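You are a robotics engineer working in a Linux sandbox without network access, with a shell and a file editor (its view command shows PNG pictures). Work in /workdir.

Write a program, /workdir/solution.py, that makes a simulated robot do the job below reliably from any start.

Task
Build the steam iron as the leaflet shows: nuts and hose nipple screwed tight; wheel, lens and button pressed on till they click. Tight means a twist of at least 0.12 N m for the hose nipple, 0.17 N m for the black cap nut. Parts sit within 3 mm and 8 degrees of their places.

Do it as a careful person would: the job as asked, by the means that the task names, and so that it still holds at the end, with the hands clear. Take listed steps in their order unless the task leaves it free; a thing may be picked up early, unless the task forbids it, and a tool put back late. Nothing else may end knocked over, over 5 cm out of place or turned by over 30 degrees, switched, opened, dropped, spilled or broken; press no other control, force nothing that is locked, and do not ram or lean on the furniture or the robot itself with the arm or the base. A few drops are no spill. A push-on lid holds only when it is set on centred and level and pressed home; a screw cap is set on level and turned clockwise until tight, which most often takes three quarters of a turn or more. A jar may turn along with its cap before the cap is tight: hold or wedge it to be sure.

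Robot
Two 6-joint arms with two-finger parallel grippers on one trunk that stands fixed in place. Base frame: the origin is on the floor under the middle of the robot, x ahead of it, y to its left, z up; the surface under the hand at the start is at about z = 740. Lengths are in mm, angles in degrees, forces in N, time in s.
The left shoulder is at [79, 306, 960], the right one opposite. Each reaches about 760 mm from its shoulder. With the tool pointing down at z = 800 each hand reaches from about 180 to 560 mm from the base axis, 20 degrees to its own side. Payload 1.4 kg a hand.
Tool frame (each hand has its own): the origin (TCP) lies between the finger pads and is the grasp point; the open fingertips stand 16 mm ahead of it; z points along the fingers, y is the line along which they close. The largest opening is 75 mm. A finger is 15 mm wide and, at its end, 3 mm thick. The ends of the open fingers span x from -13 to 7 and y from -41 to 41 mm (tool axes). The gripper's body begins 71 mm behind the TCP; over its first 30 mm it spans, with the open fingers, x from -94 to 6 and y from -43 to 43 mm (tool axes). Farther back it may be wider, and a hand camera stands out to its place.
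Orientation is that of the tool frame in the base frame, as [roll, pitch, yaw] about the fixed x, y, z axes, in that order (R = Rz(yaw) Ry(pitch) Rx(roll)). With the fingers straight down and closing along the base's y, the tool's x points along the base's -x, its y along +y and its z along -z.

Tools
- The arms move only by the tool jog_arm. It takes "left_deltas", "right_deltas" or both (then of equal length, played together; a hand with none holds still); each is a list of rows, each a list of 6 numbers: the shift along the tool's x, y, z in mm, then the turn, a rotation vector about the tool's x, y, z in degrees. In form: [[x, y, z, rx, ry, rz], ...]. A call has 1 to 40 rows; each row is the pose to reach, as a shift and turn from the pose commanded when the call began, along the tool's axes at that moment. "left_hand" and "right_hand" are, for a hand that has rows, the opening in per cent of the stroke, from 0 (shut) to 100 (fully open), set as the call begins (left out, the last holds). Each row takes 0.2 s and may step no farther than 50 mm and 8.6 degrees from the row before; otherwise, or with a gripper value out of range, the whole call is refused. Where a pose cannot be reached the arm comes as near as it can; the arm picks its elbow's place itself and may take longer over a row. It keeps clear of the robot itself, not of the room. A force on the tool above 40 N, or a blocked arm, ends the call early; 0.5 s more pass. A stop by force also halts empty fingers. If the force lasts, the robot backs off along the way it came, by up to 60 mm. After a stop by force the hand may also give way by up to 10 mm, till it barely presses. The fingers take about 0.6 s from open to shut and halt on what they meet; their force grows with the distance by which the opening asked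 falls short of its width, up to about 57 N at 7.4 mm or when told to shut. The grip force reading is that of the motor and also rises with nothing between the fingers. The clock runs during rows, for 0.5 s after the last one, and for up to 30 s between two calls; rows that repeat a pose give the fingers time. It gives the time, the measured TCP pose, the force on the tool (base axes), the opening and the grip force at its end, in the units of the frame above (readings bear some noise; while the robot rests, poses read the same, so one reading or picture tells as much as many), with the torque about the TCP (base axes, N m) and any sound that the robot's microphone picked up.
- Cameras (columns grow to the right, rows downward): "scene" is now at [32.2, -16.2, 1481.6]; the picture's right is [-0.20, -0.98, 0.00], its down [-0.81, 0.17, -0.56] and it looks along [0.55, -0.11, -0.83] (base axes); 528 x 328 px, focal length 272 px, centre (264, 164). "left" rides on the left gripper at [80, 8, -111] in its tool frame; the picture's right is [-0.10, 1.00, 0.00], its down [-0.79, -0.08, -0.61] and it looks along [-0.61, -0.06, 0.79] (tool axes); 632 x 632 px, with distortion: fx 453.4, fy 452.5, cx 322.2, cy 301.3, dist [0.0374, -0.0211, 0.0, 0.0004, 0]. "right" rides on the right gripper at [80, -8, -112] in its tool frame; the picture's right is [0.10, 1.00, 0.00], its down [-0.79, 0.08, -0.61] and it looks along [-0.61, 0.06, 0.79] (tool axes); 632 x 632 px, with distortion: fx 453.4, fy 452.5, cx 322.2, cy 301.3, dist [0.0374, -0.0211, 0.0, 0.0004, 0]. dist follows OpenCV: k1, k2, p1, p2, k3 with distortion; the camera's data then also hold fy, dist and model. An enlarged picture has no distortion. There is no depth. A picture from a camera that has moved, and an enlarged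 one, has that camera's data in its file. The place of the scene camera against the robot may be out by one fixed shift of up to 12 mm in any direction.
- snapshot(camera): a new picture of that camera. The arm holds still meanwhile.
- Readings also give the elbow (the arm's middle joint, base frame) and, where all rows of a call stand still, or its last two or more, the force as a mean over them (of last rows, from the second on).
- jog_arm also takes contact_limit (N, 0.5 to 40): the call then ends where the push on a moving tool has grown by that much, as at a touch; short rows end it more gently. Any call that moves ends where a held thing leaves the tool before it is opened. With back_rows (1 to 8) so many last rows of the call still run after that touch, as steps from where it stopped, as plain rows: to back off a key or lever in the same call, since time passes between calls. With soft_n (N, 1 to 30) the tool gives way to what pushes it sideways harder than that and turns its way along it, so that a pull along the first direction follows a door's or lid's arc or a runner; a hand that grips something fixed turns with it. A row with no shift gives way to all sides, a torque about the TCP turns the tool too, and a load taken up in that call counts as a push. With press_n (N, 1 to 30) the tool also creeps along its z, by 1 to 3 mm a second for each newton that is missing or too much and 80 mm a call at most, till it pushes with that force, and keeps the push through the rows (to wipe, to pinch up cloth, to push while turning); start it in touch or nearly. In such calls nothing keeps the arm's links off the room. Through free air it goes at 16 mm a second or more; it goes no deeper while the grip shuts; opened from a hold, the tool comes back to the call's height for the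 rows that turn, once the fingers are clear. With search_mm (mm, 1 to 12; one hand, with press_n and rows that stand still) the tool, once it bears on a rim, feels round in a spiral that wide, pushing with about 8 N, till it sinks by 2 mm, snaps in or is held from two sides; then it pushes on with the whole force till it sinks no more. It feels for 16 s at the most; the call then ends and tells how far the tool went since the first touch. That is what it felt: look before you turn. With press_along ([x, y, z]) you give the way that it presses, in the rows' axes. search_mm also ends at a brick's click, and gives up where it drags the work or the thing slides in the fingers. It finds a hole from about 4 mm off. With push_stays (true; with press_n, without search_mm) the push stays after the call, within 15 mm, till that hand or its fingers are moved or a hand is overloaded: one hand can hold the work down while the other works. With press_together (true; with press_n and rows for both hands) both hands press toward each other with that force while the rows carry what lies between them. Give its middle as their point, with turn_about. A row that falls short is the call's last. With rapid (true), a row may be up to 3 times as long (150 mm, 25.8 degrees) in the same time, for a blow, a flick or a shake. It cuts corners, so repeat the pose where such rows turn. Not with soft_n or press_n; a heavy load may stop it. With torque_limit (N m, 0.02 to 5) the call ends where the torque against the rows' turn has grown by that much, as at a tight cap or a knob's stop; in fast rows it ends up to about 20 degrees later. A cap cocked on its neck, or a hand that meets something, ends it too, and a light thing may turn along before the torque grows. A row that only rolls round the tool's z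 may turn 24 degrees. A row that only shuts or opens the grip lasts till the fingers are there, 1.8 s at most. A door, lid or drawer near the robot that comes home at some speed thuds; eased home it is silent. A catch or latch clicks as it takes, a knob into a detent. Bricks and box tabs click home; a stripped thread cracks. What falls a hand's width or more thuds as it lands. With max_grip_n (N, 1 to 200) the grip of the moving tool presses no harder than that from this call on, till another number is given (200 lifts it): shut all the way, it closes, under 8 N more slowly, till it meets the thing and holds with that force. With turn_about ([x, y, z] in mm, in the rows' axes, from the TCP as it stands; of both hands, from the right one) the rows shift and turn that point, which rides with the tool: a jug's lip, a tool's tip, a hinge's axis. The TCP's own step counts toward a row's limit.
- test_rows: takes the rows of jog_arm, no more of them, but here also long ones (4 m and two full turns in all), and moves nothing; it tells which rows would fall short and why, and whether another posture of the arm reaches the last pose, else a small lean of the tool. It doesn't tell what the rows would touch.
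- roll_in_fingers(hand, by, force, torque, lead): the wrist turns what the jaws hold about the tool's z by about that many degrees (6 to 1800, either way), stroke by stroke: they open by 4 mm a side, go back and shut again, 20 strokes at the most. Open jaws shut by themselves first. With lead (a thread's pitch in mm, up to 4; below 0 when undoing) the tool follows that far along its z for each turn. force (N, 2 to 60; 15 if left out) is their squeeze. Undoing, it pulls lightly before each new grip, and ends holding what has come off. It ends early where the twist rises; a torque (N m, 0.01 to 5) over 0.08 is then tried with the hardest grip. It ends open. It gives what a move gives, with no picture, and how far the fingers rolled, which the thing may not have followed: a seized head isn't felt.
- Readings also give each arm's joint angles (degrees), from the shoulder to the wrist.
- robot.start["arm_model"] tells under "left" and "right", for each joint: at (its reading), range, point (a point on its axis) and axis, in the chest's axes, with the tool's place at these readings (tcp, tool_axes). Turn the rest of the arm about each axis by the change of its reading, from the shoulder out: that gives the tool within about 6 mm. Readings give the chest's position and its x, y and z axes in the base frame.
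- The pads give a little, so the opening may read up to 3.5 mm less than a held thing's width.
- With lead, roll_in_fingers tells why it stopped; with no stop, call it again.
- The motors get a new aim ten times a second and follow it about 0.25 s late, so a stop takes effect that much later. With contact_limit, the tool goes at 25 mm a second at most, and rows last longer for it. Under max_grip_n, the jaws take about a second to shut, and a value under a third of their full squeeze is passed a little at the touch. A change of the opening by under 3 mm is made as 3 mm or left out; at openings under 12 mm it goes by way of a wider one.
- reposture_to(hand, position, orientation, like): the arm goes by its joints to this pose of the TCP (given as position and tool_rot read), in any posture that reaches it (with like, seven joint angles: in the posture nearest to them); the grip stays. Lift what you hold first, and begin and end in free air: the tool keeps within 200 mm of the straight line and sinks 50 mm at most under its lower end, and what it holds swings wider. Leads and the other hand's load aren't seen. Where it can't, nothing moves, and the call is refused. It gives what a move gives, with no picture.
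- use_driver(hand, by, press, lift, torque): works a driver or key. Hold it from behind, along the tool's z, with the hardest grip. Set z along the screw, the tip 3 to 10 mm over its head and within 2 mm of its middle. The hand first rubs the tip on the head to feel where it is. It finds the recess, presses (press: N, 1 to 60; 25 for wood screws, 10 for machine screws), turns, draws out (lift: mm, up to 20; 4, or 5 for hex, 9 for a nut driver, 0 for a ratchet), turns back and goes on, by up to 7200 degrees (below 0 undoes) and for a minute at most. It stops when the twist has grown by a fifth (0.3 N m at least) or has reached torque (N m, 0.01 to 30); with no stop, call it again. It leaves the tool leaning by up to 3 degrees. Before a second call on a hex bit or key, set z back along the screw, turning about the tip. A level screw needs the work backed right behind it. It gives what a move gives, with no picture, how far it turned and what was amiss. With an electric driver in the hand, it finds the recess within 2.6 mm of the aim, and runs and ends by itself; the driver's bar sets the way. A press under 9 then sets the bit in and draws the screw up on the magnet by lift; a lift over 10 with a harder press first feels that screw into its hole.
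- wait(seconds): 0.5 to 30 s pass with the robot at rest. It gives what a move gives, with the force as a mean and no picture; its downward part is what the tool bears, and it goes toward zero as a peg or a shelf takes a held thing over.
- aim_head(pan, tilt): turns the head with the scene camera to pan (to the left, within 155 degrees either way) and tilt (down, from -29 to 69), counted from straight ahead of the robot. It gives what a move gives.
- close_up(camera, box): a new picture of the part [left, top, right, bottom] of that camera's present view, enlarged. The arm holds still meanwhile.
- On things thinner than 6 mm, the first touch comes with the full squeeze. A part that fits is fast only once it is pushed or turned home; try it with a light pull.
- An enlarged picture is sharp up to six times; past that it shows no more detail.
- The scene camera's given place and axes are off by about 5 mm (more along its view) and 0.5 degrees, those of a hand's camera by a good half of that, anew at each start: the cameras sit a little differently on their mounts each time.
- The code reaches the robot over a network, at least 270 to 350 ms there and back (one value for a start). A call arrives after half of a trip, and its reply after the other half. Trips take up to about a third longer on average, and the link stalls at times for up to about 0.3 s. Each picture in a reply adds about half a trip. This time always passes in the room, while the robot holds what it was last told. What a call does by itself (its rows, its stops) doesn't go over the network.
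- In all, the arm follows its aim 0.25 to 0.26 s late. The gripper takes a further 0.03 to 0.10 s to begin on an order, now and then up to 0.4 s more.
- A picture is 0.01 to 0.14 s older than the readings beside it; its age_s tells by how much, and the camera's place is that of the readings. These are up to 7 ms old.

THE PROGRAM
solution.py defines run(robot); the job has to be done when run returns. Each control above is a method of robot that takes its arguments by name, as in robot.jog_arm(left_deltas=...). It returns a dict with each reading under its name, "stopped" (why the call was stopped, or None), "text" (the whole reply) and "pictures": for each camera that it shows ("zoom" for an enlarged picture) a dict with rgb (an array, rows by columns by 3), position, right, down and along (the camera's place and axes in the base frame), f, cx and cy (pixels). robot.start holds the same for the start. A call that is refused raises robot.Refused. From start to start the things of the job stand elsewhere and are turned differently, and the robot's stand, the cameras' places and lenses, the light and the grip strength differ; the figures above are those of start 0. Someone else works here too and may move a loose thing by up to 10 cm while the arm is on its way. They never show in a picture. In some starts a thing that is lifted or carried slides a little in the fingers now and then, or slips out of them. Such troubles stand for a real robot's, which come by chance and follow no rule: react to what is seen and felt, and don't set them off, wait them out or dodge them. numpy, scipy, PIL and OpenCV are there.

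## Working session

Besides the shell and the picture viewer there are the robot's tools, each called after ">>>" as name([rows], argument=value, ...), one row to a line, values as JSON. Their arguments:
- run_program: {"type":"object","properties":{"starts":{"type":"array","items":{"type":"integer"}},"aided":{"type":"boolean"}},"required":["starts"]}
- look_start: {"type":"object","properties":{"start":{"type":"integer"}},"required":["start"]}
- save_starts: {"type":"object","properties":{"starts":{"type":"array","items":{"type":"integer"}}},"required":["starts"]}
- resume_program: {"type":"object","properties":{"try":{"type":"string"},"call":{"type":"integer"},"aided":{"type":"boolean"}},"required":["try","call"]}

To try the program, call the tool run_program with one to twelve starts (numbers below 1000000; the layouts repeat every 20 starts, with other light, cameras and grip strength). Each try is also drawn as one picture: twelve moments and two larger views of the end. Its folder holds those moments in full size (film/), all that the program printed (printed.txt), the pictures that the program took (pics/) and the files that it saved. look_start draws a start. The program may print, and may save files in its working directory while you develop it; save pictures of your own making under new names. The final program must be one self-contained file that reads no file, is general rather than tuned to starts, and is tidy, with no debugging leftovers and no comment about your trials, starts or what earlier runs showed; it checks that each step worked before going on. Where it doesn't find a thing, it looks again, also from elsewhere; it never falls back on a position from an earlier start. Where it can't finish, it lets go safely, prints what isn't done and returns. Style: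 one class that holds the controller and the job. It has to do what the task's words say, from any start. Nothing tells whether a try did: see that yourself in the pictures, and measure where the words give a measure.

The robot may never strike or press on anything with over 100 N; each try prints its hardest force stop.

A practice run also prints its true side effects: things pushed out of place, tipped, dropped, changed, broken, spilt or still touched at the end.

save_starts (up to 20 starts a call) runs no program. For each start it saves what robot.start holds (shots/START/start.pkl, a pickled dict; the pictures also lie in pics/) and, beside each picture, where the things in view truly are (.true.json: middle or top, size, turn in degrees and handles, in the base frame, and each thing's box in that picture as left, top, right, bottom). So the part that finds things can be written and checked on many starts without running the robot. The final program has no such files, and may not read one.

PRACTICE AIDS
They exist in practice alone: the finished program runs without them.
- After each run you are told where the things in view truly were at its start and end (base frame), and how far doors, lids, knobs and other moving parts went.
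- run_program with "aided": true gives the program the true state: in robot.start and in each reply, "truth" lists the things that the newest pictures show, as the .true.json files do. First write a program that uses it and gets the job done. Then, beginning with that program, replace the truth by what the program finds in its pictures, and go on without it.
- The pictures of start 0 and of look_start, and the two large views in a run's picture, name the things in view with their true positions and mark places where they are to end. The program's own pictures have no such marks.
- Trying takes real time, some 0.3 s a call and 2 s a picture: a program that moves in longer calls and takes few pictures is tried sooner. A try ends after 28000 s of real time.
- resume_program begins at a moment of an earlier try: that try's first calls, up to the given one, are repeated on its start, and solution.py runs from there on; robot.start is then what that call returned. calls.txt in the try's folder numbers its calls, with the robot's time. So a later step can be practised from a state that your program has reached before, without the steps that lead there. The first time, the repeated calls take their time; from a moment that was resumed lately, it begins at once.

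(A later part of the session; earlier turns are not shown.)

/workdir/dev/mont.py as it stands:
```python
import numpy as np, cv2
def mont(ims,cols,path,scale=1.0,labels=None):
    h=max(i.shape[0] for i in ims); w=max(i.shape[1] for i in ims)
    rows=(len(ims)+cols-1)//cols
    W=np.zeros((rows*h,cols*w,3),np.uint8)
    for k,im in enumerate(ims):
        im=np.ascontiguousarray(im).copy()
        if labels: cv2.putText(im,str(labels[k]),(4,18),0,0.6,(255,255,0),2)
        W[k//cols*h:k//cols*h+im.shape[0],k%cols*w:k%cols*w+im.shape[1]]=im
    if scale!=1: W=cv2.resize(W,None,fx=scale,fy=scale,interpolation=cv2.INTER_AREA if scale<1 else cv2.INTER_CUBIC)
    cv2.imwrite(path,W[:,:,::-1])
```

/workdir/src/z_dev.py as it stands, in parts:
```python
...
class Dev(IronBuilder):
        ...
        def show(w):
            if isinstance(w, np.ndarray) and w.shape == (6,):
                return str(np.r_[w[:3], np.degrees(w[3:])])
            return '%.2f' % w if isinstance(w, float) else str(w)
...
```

>>> run_program(starts=[1,15,17])

```text
start 1: the program ran to its end; ended at 62 s after 29 calls; force stops 0; side effects: none; picture: runs/008_start1/film.png
truly, at the start (base frame, mm): soleplate middle [348.0, -3.0, 811.0], turned -11.0 degrees; heating element middle [459.0, 340.0, 755.0], turned -82.0 degrees; pressure plate middle [367.0, 338.0, 748.0], turned -82.0 degrees; thermostat middle [501.0, 235.0, 767.0], turned -69.0 degrees; thermal fuse middle [394.0, 224.0, 754.0], turned -82.0 degrees; steel cover middle [446.0, -254.0, 771.0], turned -84.0 degrees; cork handle middle [334.0, -241.0, 758.0], turned -84.0 degrees; white spacer middle [293.0, 376.0, 752.0], turned -82.0 degrees; handle post middle [248.0, -194.0, 766.0], turned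 -84.0 degrees; washer middle [249.0, -320.0, 753.0], turned -84.0 degrees; white spacer middle [238.0, 369.0, 752.0], turned -82.0 degrees; handle post middle [255.0, -254.0, 766.0], turned -84.0 degrees; washer middle [255.0, -372.0, 753.0], turned -84.0 degrees; black cap nut middle [245.0, 294.0, 753.0], turned 98.0 degrees; black cap nut middle [255.0, 220.0, 753.0], turned 98.0 degrees; thermostat wheel middle [326.0, 209.0, 751.0], turned 98.0 degrees
truly, at the end (base frame, mm): soleplate middle [324.0, 40.0, 811.0], turned -34.0 degrees; pressure plate middle [367.0, 338.0, 748.0], turned -82.0 degrees; steel cover middle [446.0, -254.0, 771.0], turned -84.0 degrees; cork handle middle [334.0, -241.0, 758.0], turned -84.0 degrees; white spacer middle [293.0, 376.0, 752.0], turned -82.0 degrees; handle post middle [248.0, -194.0, 766.0], turned -84.0 degrees; washer middle [249.0, -320.0, 753.0], turned -84.0 degrees; white spacer middle [238.0, 369.0, 752.0], turned -82.0 degrees; handle post middle [255.0, -254.0, 766.0], turned -84.0 degrees; washer middle [255.0, -372.0, 753.0], turned -84.0 degrees; black cap nut middle [245.0, 294.0, 753.0], turned 98.0 degrees; black cap nut middle [255.0, 220.0, 753.0], turned 98.0 degrees; thermostat wheel middle [326.0, 209.0, 751.0], turned 98.0 degrees; hose nipple middle [342.0, -362.0, 758.0], turned 96.0 degrees; red steam button middle [300.0, 327.0, 750.0], turned 98.0 degrees; iron element tray middle [364.0, 295.0, 748.0], turned -82.0 degrees
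FAILED at step 0 RuntimeError('the iron is not where it was')

start 15: the program ran to its end; ended at 59 s after 24 calls; force stops 0; side effects: none; picture: runs/008_start15/film.png
truly, at the start (base frame, mm): soleplate middle [363.0, -16.0, 811.0], turned -65.0 degrees; heating element middle [483.0, 408.0, 755.0], turned -86.0 degrees; pressure plate middle [371.0, 391.0, 748.0], turned -85.0 degrees; thermal fuse middle [393.0, 275.0, 754.0], turned -85.0 degrees; steel cover middle [475.0, -295.0, 771.0], turned -88.0 degrees; cork handle middle [364.0, -273.0, 758.0], turned -88.0 degrees; handle post middle [282.0, -220.0, 766.0], turned -88.0 degrees; handle post middle [284.0, -280.0, 766.0], turned -88.0 degrees; black cap nut middle [248.0, 353.0, 753.0], turned 95.0 degrees; black cap nut middle [254.0, 279.0, 753.0], turned 95.0 degrees; thermostat wheel middle [323.0, 264.0, 751.0], turned 95.0 degrees; yellow lamp lens middle [308.0, 328.0, 750.0], turned 95.0 degrees; hose nipple middle [363.0, -395.0, 758.0], turned 92.0 degrees; iron cover tray middle [390.0, -302.0, 748.0], turned -88.0 degrees; iron element tray middle [367.0, 348.0, 748.0], turned -85.0 degrees; iron leaflet middle [670.0, 0.0, 873.0], turned -90.0 degrees
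truly, at the end (base frame, mm): soleplate middle [307.0, 69.0, 811.0], turned -58.0 degrees; pressure plate middle [371.0, 391.0, 748.0], turned -85.0 degrees; steel cover middle [475.0, -295.0, 771.0], turned -88.0 degrees; cork handle middle [364.0, -273.0, 758.0], turned -88.0 degrees; handle post middle [282.0, -220.0, 766.0], turned -88.0 degrees; washer middle [273.0, -345.0, 753.0], turned -88.0 degrees; white spacer middle [245.0, 428.0, 752.0], turned -85.0 degrees; handle post middle [284.0, -280.0, 766.0], turned -88.0 degrees; washer middle [275.0, -397.0, 753.0], turned -88.0 degrees; black cap nut middle [248.0, 353.0, 753.0], turned 95.0 degrees; black cap nut middle [254.0, 279.0, 753.0], turned 95.0 degrees; thermostat wheel middle [323.0, 264.0, 751.0], turned 95.0 degrees; hose nipple middle [363.0, -395.0, 758.0], turned 92.0 degrees; iron element tray middle [367.0, 348.0, 748.0], turned -85.0 degrees; iron leaflet middle [670.0, 0.0, 873.0], turned -90.0 degrees; iron cover tray middle [390.0, -302.0, 748.0], turned -88.0 degrees
FAILED at step 0 RuntimeError('the iron is not where it was')

start 17: the program ran to its end; ended at 60 s after 29 calls; force stops 0; side effects: none; picture: runs/008_start17/film.png
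truly, at the start (base frame, mm): soleplate middle [440.0, 59.0, 811.0], turned -71.0 degrees; heating element middle [517.0, 408.0, 755.0], turned -82.0 degrees; pressure plate middle [425.0, 406.0, 748.0], turned -82.0 degrees; thermostat middle [515.0, 259.0, 767.0], turned 16.0 degrees; thermal fuse middle [454.0, 291.0, 754.0], turned -82.0 degrees; steel cover middle [500.0, -247.0, 771.0], turned -87.0 degrees; cork handle middle [389.0, -227.0, 758.0], turned -87.0 degrees; white spacer middle [350.0, 443.0, 752.0], turned -82.0 degrees; handle post middle [306.0, -176.0, 766.0], turned -87.0 degrees; washer middle [299.0, -301.0, 753.0], turned -87.0 degrees; white spacer middle [296.0, 435.0, 752.0], turned -82.0 degrees; handle post middle [309.0, -236.0, 766.0], turned -87.0 degrees; washer middle [302.0, -353.0, 753.0], turned -87.0 degrees; black cap nut middle [304.0, 360.0, 753.0], turned 98.0 degrees; black cap nut middle [315.0, 286.0, 753.0], turned 98.0 degrees; thermostat wheel middle [385.0, 276.0, 751.0], turned 98.0 degrees
truly, at the end (base frame, mm): soleplate middle [338.0, 64.0, 811.0], turned -36.0 degrees; pressure plate middle [425.0, 406.0, 748.0], turned -82.0 degrees; steel cover middle [500.0, -247.0, 771.0], turned -87.0 degrees; cork handle middle [389.0, -227.0, 758.0], turned -87.0 degrees; handle post middle [306.0, -176.0, 766.0], turned -87.0 degrees; washer middle [299.0, -301.0, 753.0], turned -87.0 degrees; handle post middle [309.0, -236.0, 766.0], turned -87.0 degrees; washer middle [302.0, -353.0, 753.0], turned -87.0 degrees; black cap nut middle [304.0, 360.0, 753.0], turned 98.0 degrees; black cap nut middle [315.0, 286.0, 753.0], turned 98.0 degrees; thermostat wheel middle [385.0, 276.0, 751.0], turned 98.0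 degrees; hose nipple middle [390.0, -349.0, 758.0], turned 93.0 degrees; red steam button middle [358.0, 393.0, 750.0], turned 98.0 degrees; iron element tray middle [423.0, 362.0, 748.0], turned -82.0 degrees; iron cover tray middle [415.0, -255.0, 748.0], turned -87.0 degrees; iron leaflet middle [721.0, 39.0, 873.0], turned -91.0 degrees
FAILED at step 0 RuntimeError('the iron is not where it was')
```

```bash
cd /workdir && cut -c1-330 runs/008_start15/log.txt; ls runs/008_start15
```

```text
   4.3 c1    text jog_arm right joints allow a turn about the tool's z of: [130.0, -110.0]
   4.3 c1    drive right 16 left deg [-0.09, 0.16, 0.04, 0.03, -0.28, -0.09] mm [ 0.2  0.4 -0.9] F [3.0, -6.3, 0.6] w 75.10
   8.8 c2    text jog_arm left joints allow a turn about the tool's z of: [110.0, -130.0]
   8.8 c2    drive left 17 left deg [0.09, 0.1, -0.27, 0.24, 0.8, 0.29] mm [ 1.6 -0.2  0.6] F [-0.1, -7.6, -1.8] w 75.10
  10.3 c12 station [361.34 -35.43] -64.82 -> [286.76  19.87] -90.08 edge 191.73 21.36
  39.3 c13    text jog_arm left joints allow a turn about the tool's z of: [100.0, -140.0]
  39.3 c13    drive left 25 left deg [0.16, 0.55, -0.63, 0.29, -1.01, -0.03] mm [ 3.63  1.96 -1.  ] F [-1.2, 1.1, 1.5] w 20.00
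  39.3 c14   look 1 left hand moved [  0.51 -38.45  -2.72  -1.93  -1.81  -1.93] sole0:0.65/350 cove0:0.34/55 post0:0.13/39 post0:0.49/20 wash0:0.06/14
  42.3 c15    text jog_arm left joints allow a turn about the tool's z of: [100.0, -140.0]
  42.3 c15    drive left 5 left deg [0.07, 0.51, -0.57, 0.39, 0.12, -0.08] mm [ 0.28 -0.22 -1.06] F [-8.8, 7.0, -3.5] w 20.00
  42.3 c16   look 2 left hand moved [-5.8  -5.4  -0.23  0.37 -0.91  0.28] sole0:0.67/386 cove0:0.20/39 post0:0.17/39 post0:0.49/9 wash0:0.22/12
  46.6 c17    text jog_arm left joints allow a turn about the tool's z of: [100.0, -140.0]
  46.6 c17    drive left 11 left deg [-0.03, 0.14, 0.18, -0.03, 0.01, 0.08] mm [-0.87  0.68 -1.56] F [-0.5, -0.5, 2.6] w 20.00
  47.9 c18    text jog_arm left joints allow a turn about the tool's z of: [100.0, -140.0]
  51.3 c19    text jog_arm left joints allow a turn about the tool's z of: [70.0, -170.0]
  51.3 c19    drive left 11 left deg [-0.07, -0.19, 0.33, 0.41, -0.81, 0.03] mm [-0.92  3.78  0.56] F [6.1, -5.2, -0.7] w 5.20
  51.3 c20   look 3 left hand moved [0. 0. 0. 0. 0. 0.] sole0:0.18/359
  51.3 c20      load moved [-1.9  -1.93 -0.58 -0.19  1.44 -0.23]
  54.5 c21    text jog_arm left joints allow a turn about the tool's z of: [70.0, -170.0]
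  54.5 c21    drive left 6 left deg [-0.18, 2.08, 2.72, -4.4, -0.53, 0.04] mm [ -1.69   2.65 -21.48] F [3.5, -5.3, 21.4] w 5.20
  55.8 c22    text jog_arm left joints allow a turn about the tool's z of: [70.0, -170.0]
  58.3 c23    text jog_arm left joints allow a turn about the tool's z of: [70.0, -170.0]
  58.3 c23    drive left 7 left deg [-0.14, 0.01, 0.55, -0.56, -0.12, -0.25] mm [-0.74  0.04 -2.35] F [0.4, 1.2, -5.5] w 40.30
  58.3 c24   look 4 left hand moved [-0.71  8.77 -8.75  0.26 -0.31  0.28] sole0:0.11/380 post0:0.17/10
  58.3 c24 Traceback (most recent call last):
  File "solution.py", line 1511, in run
    job.build()
    ~~~~~~~~~^^
  File "solution.py", line 1410, in build
    self.shift_iron(self.choose_station())
    ~~~~~~~~~~~~~~~^^^^^^^^^^^^^^^^^^^^^^^
  File "solution.py", line 1351, in shift_iron
    self.find_iron(hand)
    ~~~~~~~~~~~~~~^^^^^^
  File "solution.py", line 1355, in find_iron
    raise RuntimeError('the iron is not where it was')
RuntimeError: the iron is not where it was

calls.txt
film
film.png
log.txt
look001.jpg
look002.jpg
look003.jpg
look004.jpg
pics
printed.txt
solution.py
state_00_c12.pkl
```

View /workdir/runs/008_start15/film.png

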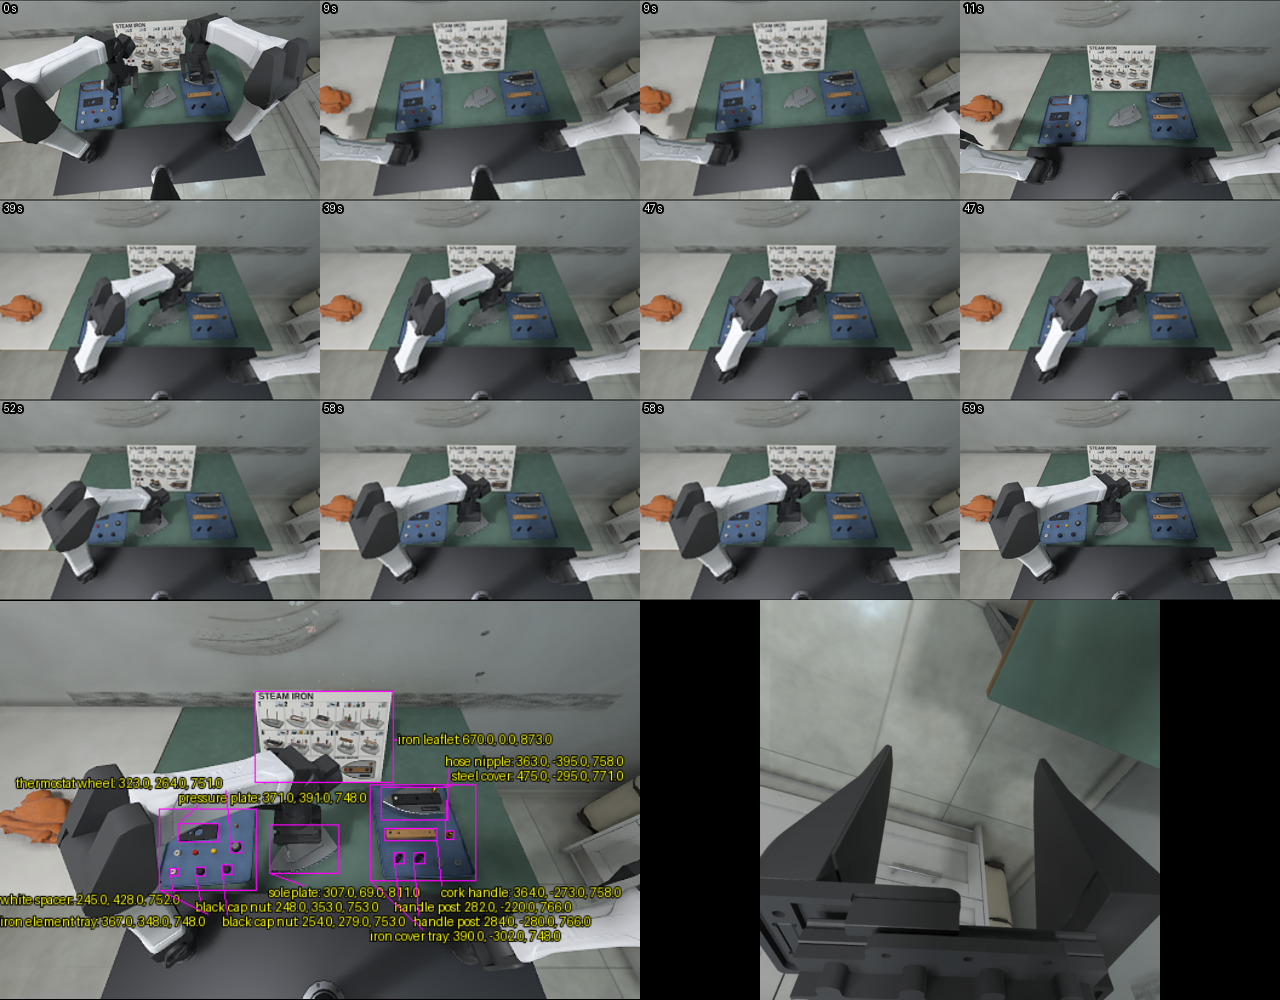

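```bash
cd /workdir && cat > dev/show.py <<'EOF'
# show.py out_scale cols run:look ...   -> /tmp/a.png
import sys,glob,cv2; sys.path.insert(0,'/workdir/dev')
from mont import mont
scale,cols=float(sys.argv[1]),int(sys.argv[2]); ims=[]; lab=[]
for a in sys.argv[3:]:
    run,s,ks=a.split(':')
    for k in ks.split(','):
        ims.append(cv2.imread(f'/workdir/runs/{int(run):03d}_start{s}/look{int(k):03d}.jpg')[...,::-1]); lab.append(f'{s}:{k}')
mont(ims,cols,'/tmp/a.png',scale,lab)
EOF
python3 dev/show.py 0.75 4 8:15:1,2,3,4 8:1:1,2,3,4; grep -v text runs/008_start1/log.txt | cut -c1-200 | head -16
```

```text
   4.5 c1    drive left 17 left deg [-0.4, 0.25, -0.31, 0.34, 0.77, -0.4] mm [ 4.5 -1.2  0.1] F [2.4, 1.0, 3.7] w 75.10
   8.8 c2    drive right 16 left deg [0.11, 1.74, -0.35, -0.11, 0.23, 0.01] mm [ 0.4 -1.8 -7.2] F [2.2, 0.1, 0.8] w 75.10
  10.2 c16 station [365.26  -8.95] -10.52 -> [292.65  -0.16] -105.10 edge 197.73 15.07
  37.7 c17    drive left 24 left deg [0.18, 0.17, 0.34, -0.31, -0.96, 0.4] mm [ 2.76  3.32 -3.  ] F [-0.3, 0.8, 2.8] w 19.60
  37.7 c18   look 1 left hand moved [  8.38 -17.12  -3.39   0.56  -2.4    2.1 ] sole0:0.73/384 cove0:0.22/268 hand0:0.47/104
  40.4 c19    drive left 4 left deg [0.19, -0.59, 0.25, -0.51, -0.09, 0.24] mm [2.25 0.19 2.43] F [4.2, -5.5, -0.1] w 19.60
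  40.4 c20   look 2 left hand moved [-3.91  0.94 -1.08 -0.05 -0.52 -0.27] sole0:0.75/384 cove0:0.46/266 hand0:0.50/103
  44.4 c21    drive left 10 left deg [0.17, 0.75, -0.6, 0.12, -0.17, 0.24] mm [ 2.14  0.38 -2.75] F [-0.1, -1.3, 3.2] w 19.60
  46.4 c22    drive left 5 left deg [0.12, -0.02, -0.01, -0.11, 0.0, 0.02] mm [1.03 0.15 0.11] F [-2.2, 3.4, 2.2] w 19.60
  54.2 c24    drive left 26 left deg [-0.32, -2.03, -0.28, 0.91, -1.09, 0.43] mm [ 2.62 -0.79 13.27] F [7.7, -7.5, -7.4] w 5.20
  54.2 c25   look 3 left hand moved [ 4.34  0.5  -0.43  0.03 -0.   -0.44] sole0:0.17/354 hand0:0.68/26
  54.2 c25      load moved [-4.09  2.29 -1.95  0.82  1.16 -4.19]
  56.9 c26    drive left 4 left deg [-0.04, 0.08, 0.52, -1.51, 0.17, 0.25] mm [ 1.49 -2.75 -3.12] F [3.4, -3.8, -0.1] w 5.20
  61.3 c28    drive left 6 left deg [-0.08, 0.02, -0.09, 0.06, 0.01, -0.18] mm [-0.38 -0.42  0.28] F [0.4, 1.5, -3.8] w 40.30
  61.3 c29   look 4 left hand moved [-0.26  3.87  0.81  0.07 -0.13 -0.03] sole0:0.08/403 cove0:0.64/92 post0:0.86/12 post0:0.75/32
  61.3 c29 Traceback (most recent call last):
```

View /tmp/a.png

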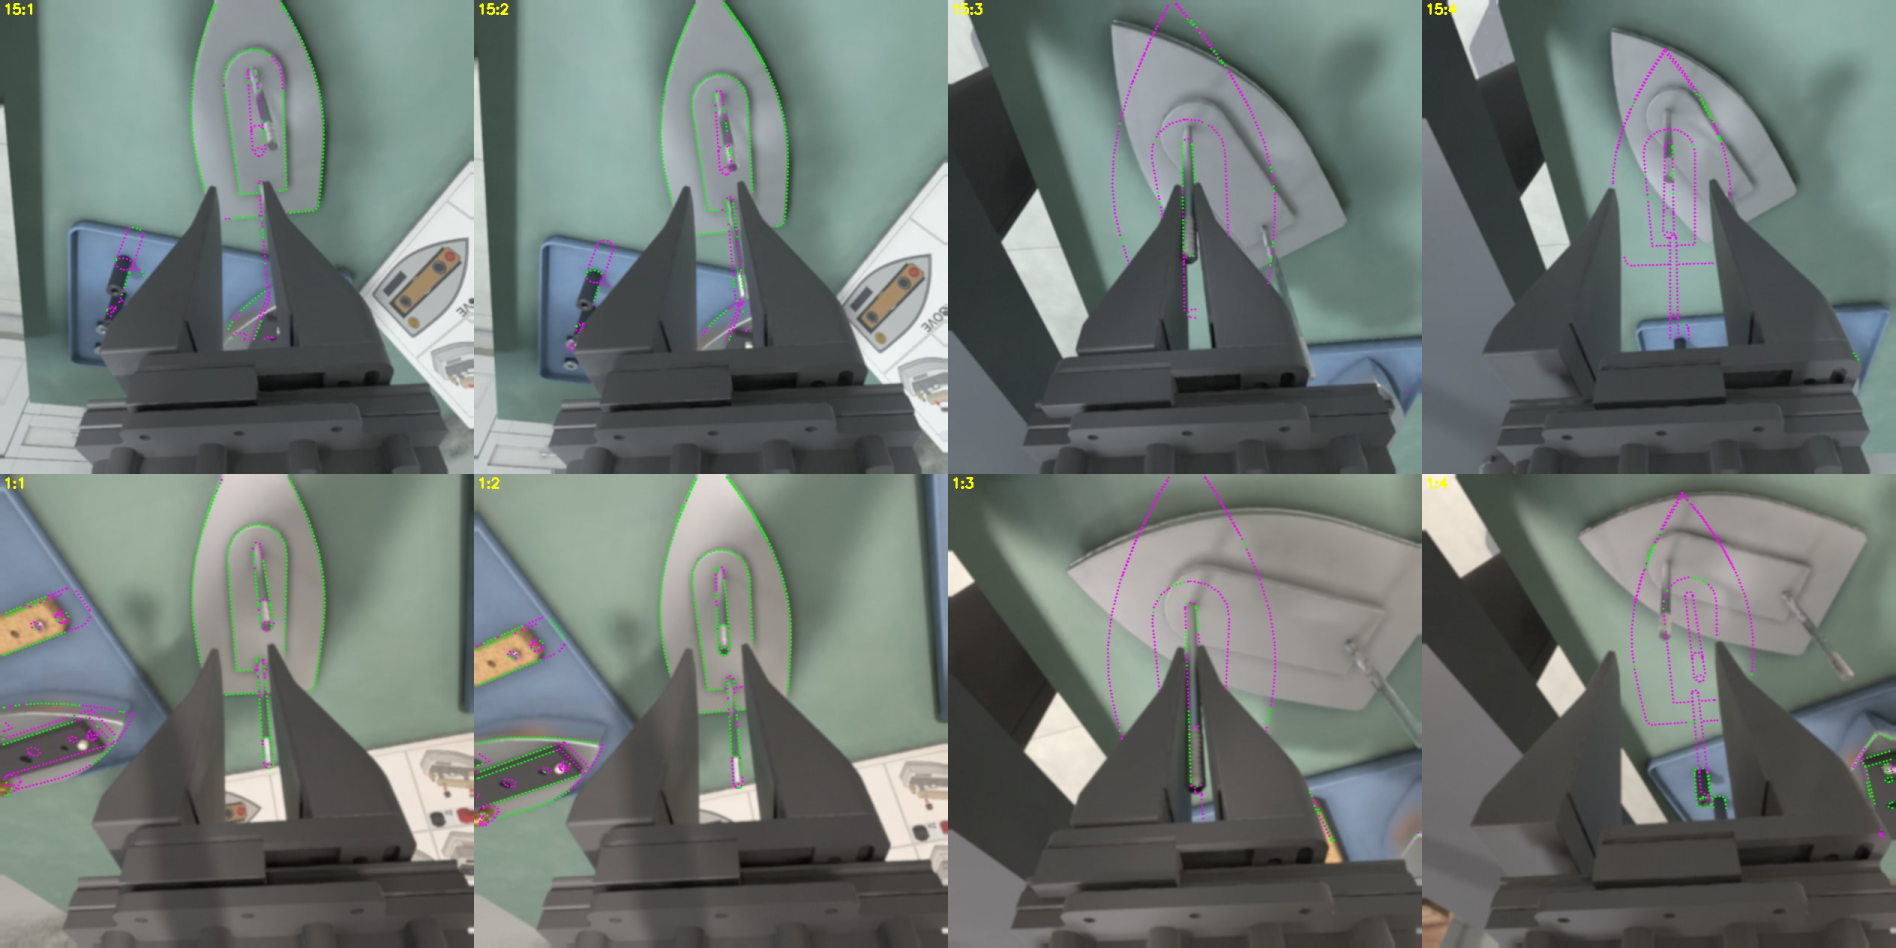

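```bash
cd /workdir && ls runs/008_start15/pics | tr '\n' ' '; cat runs/008_start15/pics/*left.json | head -c 600; echo; tail -12 runs/008_start15/calls.txt | cut -c1-150; df -h /workdir | tail -1; du -sh runs/008_start15
```

```text
000_left.json 000_left.png 000_right.json 000_right.png 000_scene.json 000_scene.png 005_scene.json 005_scene.png 006_zoom.json 006_zoom.png 007_zoom.json 007_zoom.png 008_zoom.json 008_zoom.png 009_zoom.json 009_zoom.png 010_zoom.json 010_zoom.png 011_zoom.json 011_zoom.png 012_zoom.json 012_zoom.png 013_zoom.json 013_zoom.png 016_left.json 016_left.png 018_left.json 018_left.png 023_left.json 023_left.png 029_left.json 029_left.png {"position": [221.6, 149.8, 1071.3], "right": [0.1086, 0.994, -0.0131], "down": [0.7904, -0.0783, 0.6076], "along": [0.6029, -0.0763, -0.7942], "f": 453.4, "cx": 322.2, "cy": 301.3, "fy": 452.5, "dist": [0.0374, -0.0211, 0.0, 0.0004, 0], "model": "radial", "age_s": 0.083}{"position": [311.6, 83.2, 1023.9], "right": [0.9433, 0.3314, -0.0145], "down": [0.2682, -0.7364, 0.6212], "along": [0.1953, -0.5898, -0.7836], "f": 453.4, "cx": 322.2, "cy": 301.3, "fy": 452.5, "dist": [0.0374, -0.0211, 0.0, 0.0004, 0], "model": "radial", "age_s": 0.104}{"position": [316.4, 91.9, 1031.1], "right": [0.9395, 0.
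13 39.3 s jog_arm
14 39.6 s snapshot
15 42.3 s jog_arm
16 42.7 s snapshot
17 46.6 s jog_arm
18 47.9 s jog_arm
19 51.3 s jog_arm
20 51.8 s snapshot
21 54.5 s jog_arm
22 55.8 s jog_arm
23 58.3 s jog_arm
24 58.7 s snapshot
/dev/vda        252G  2.1G   80G   3% /
8.5M	runs/008_start15
```

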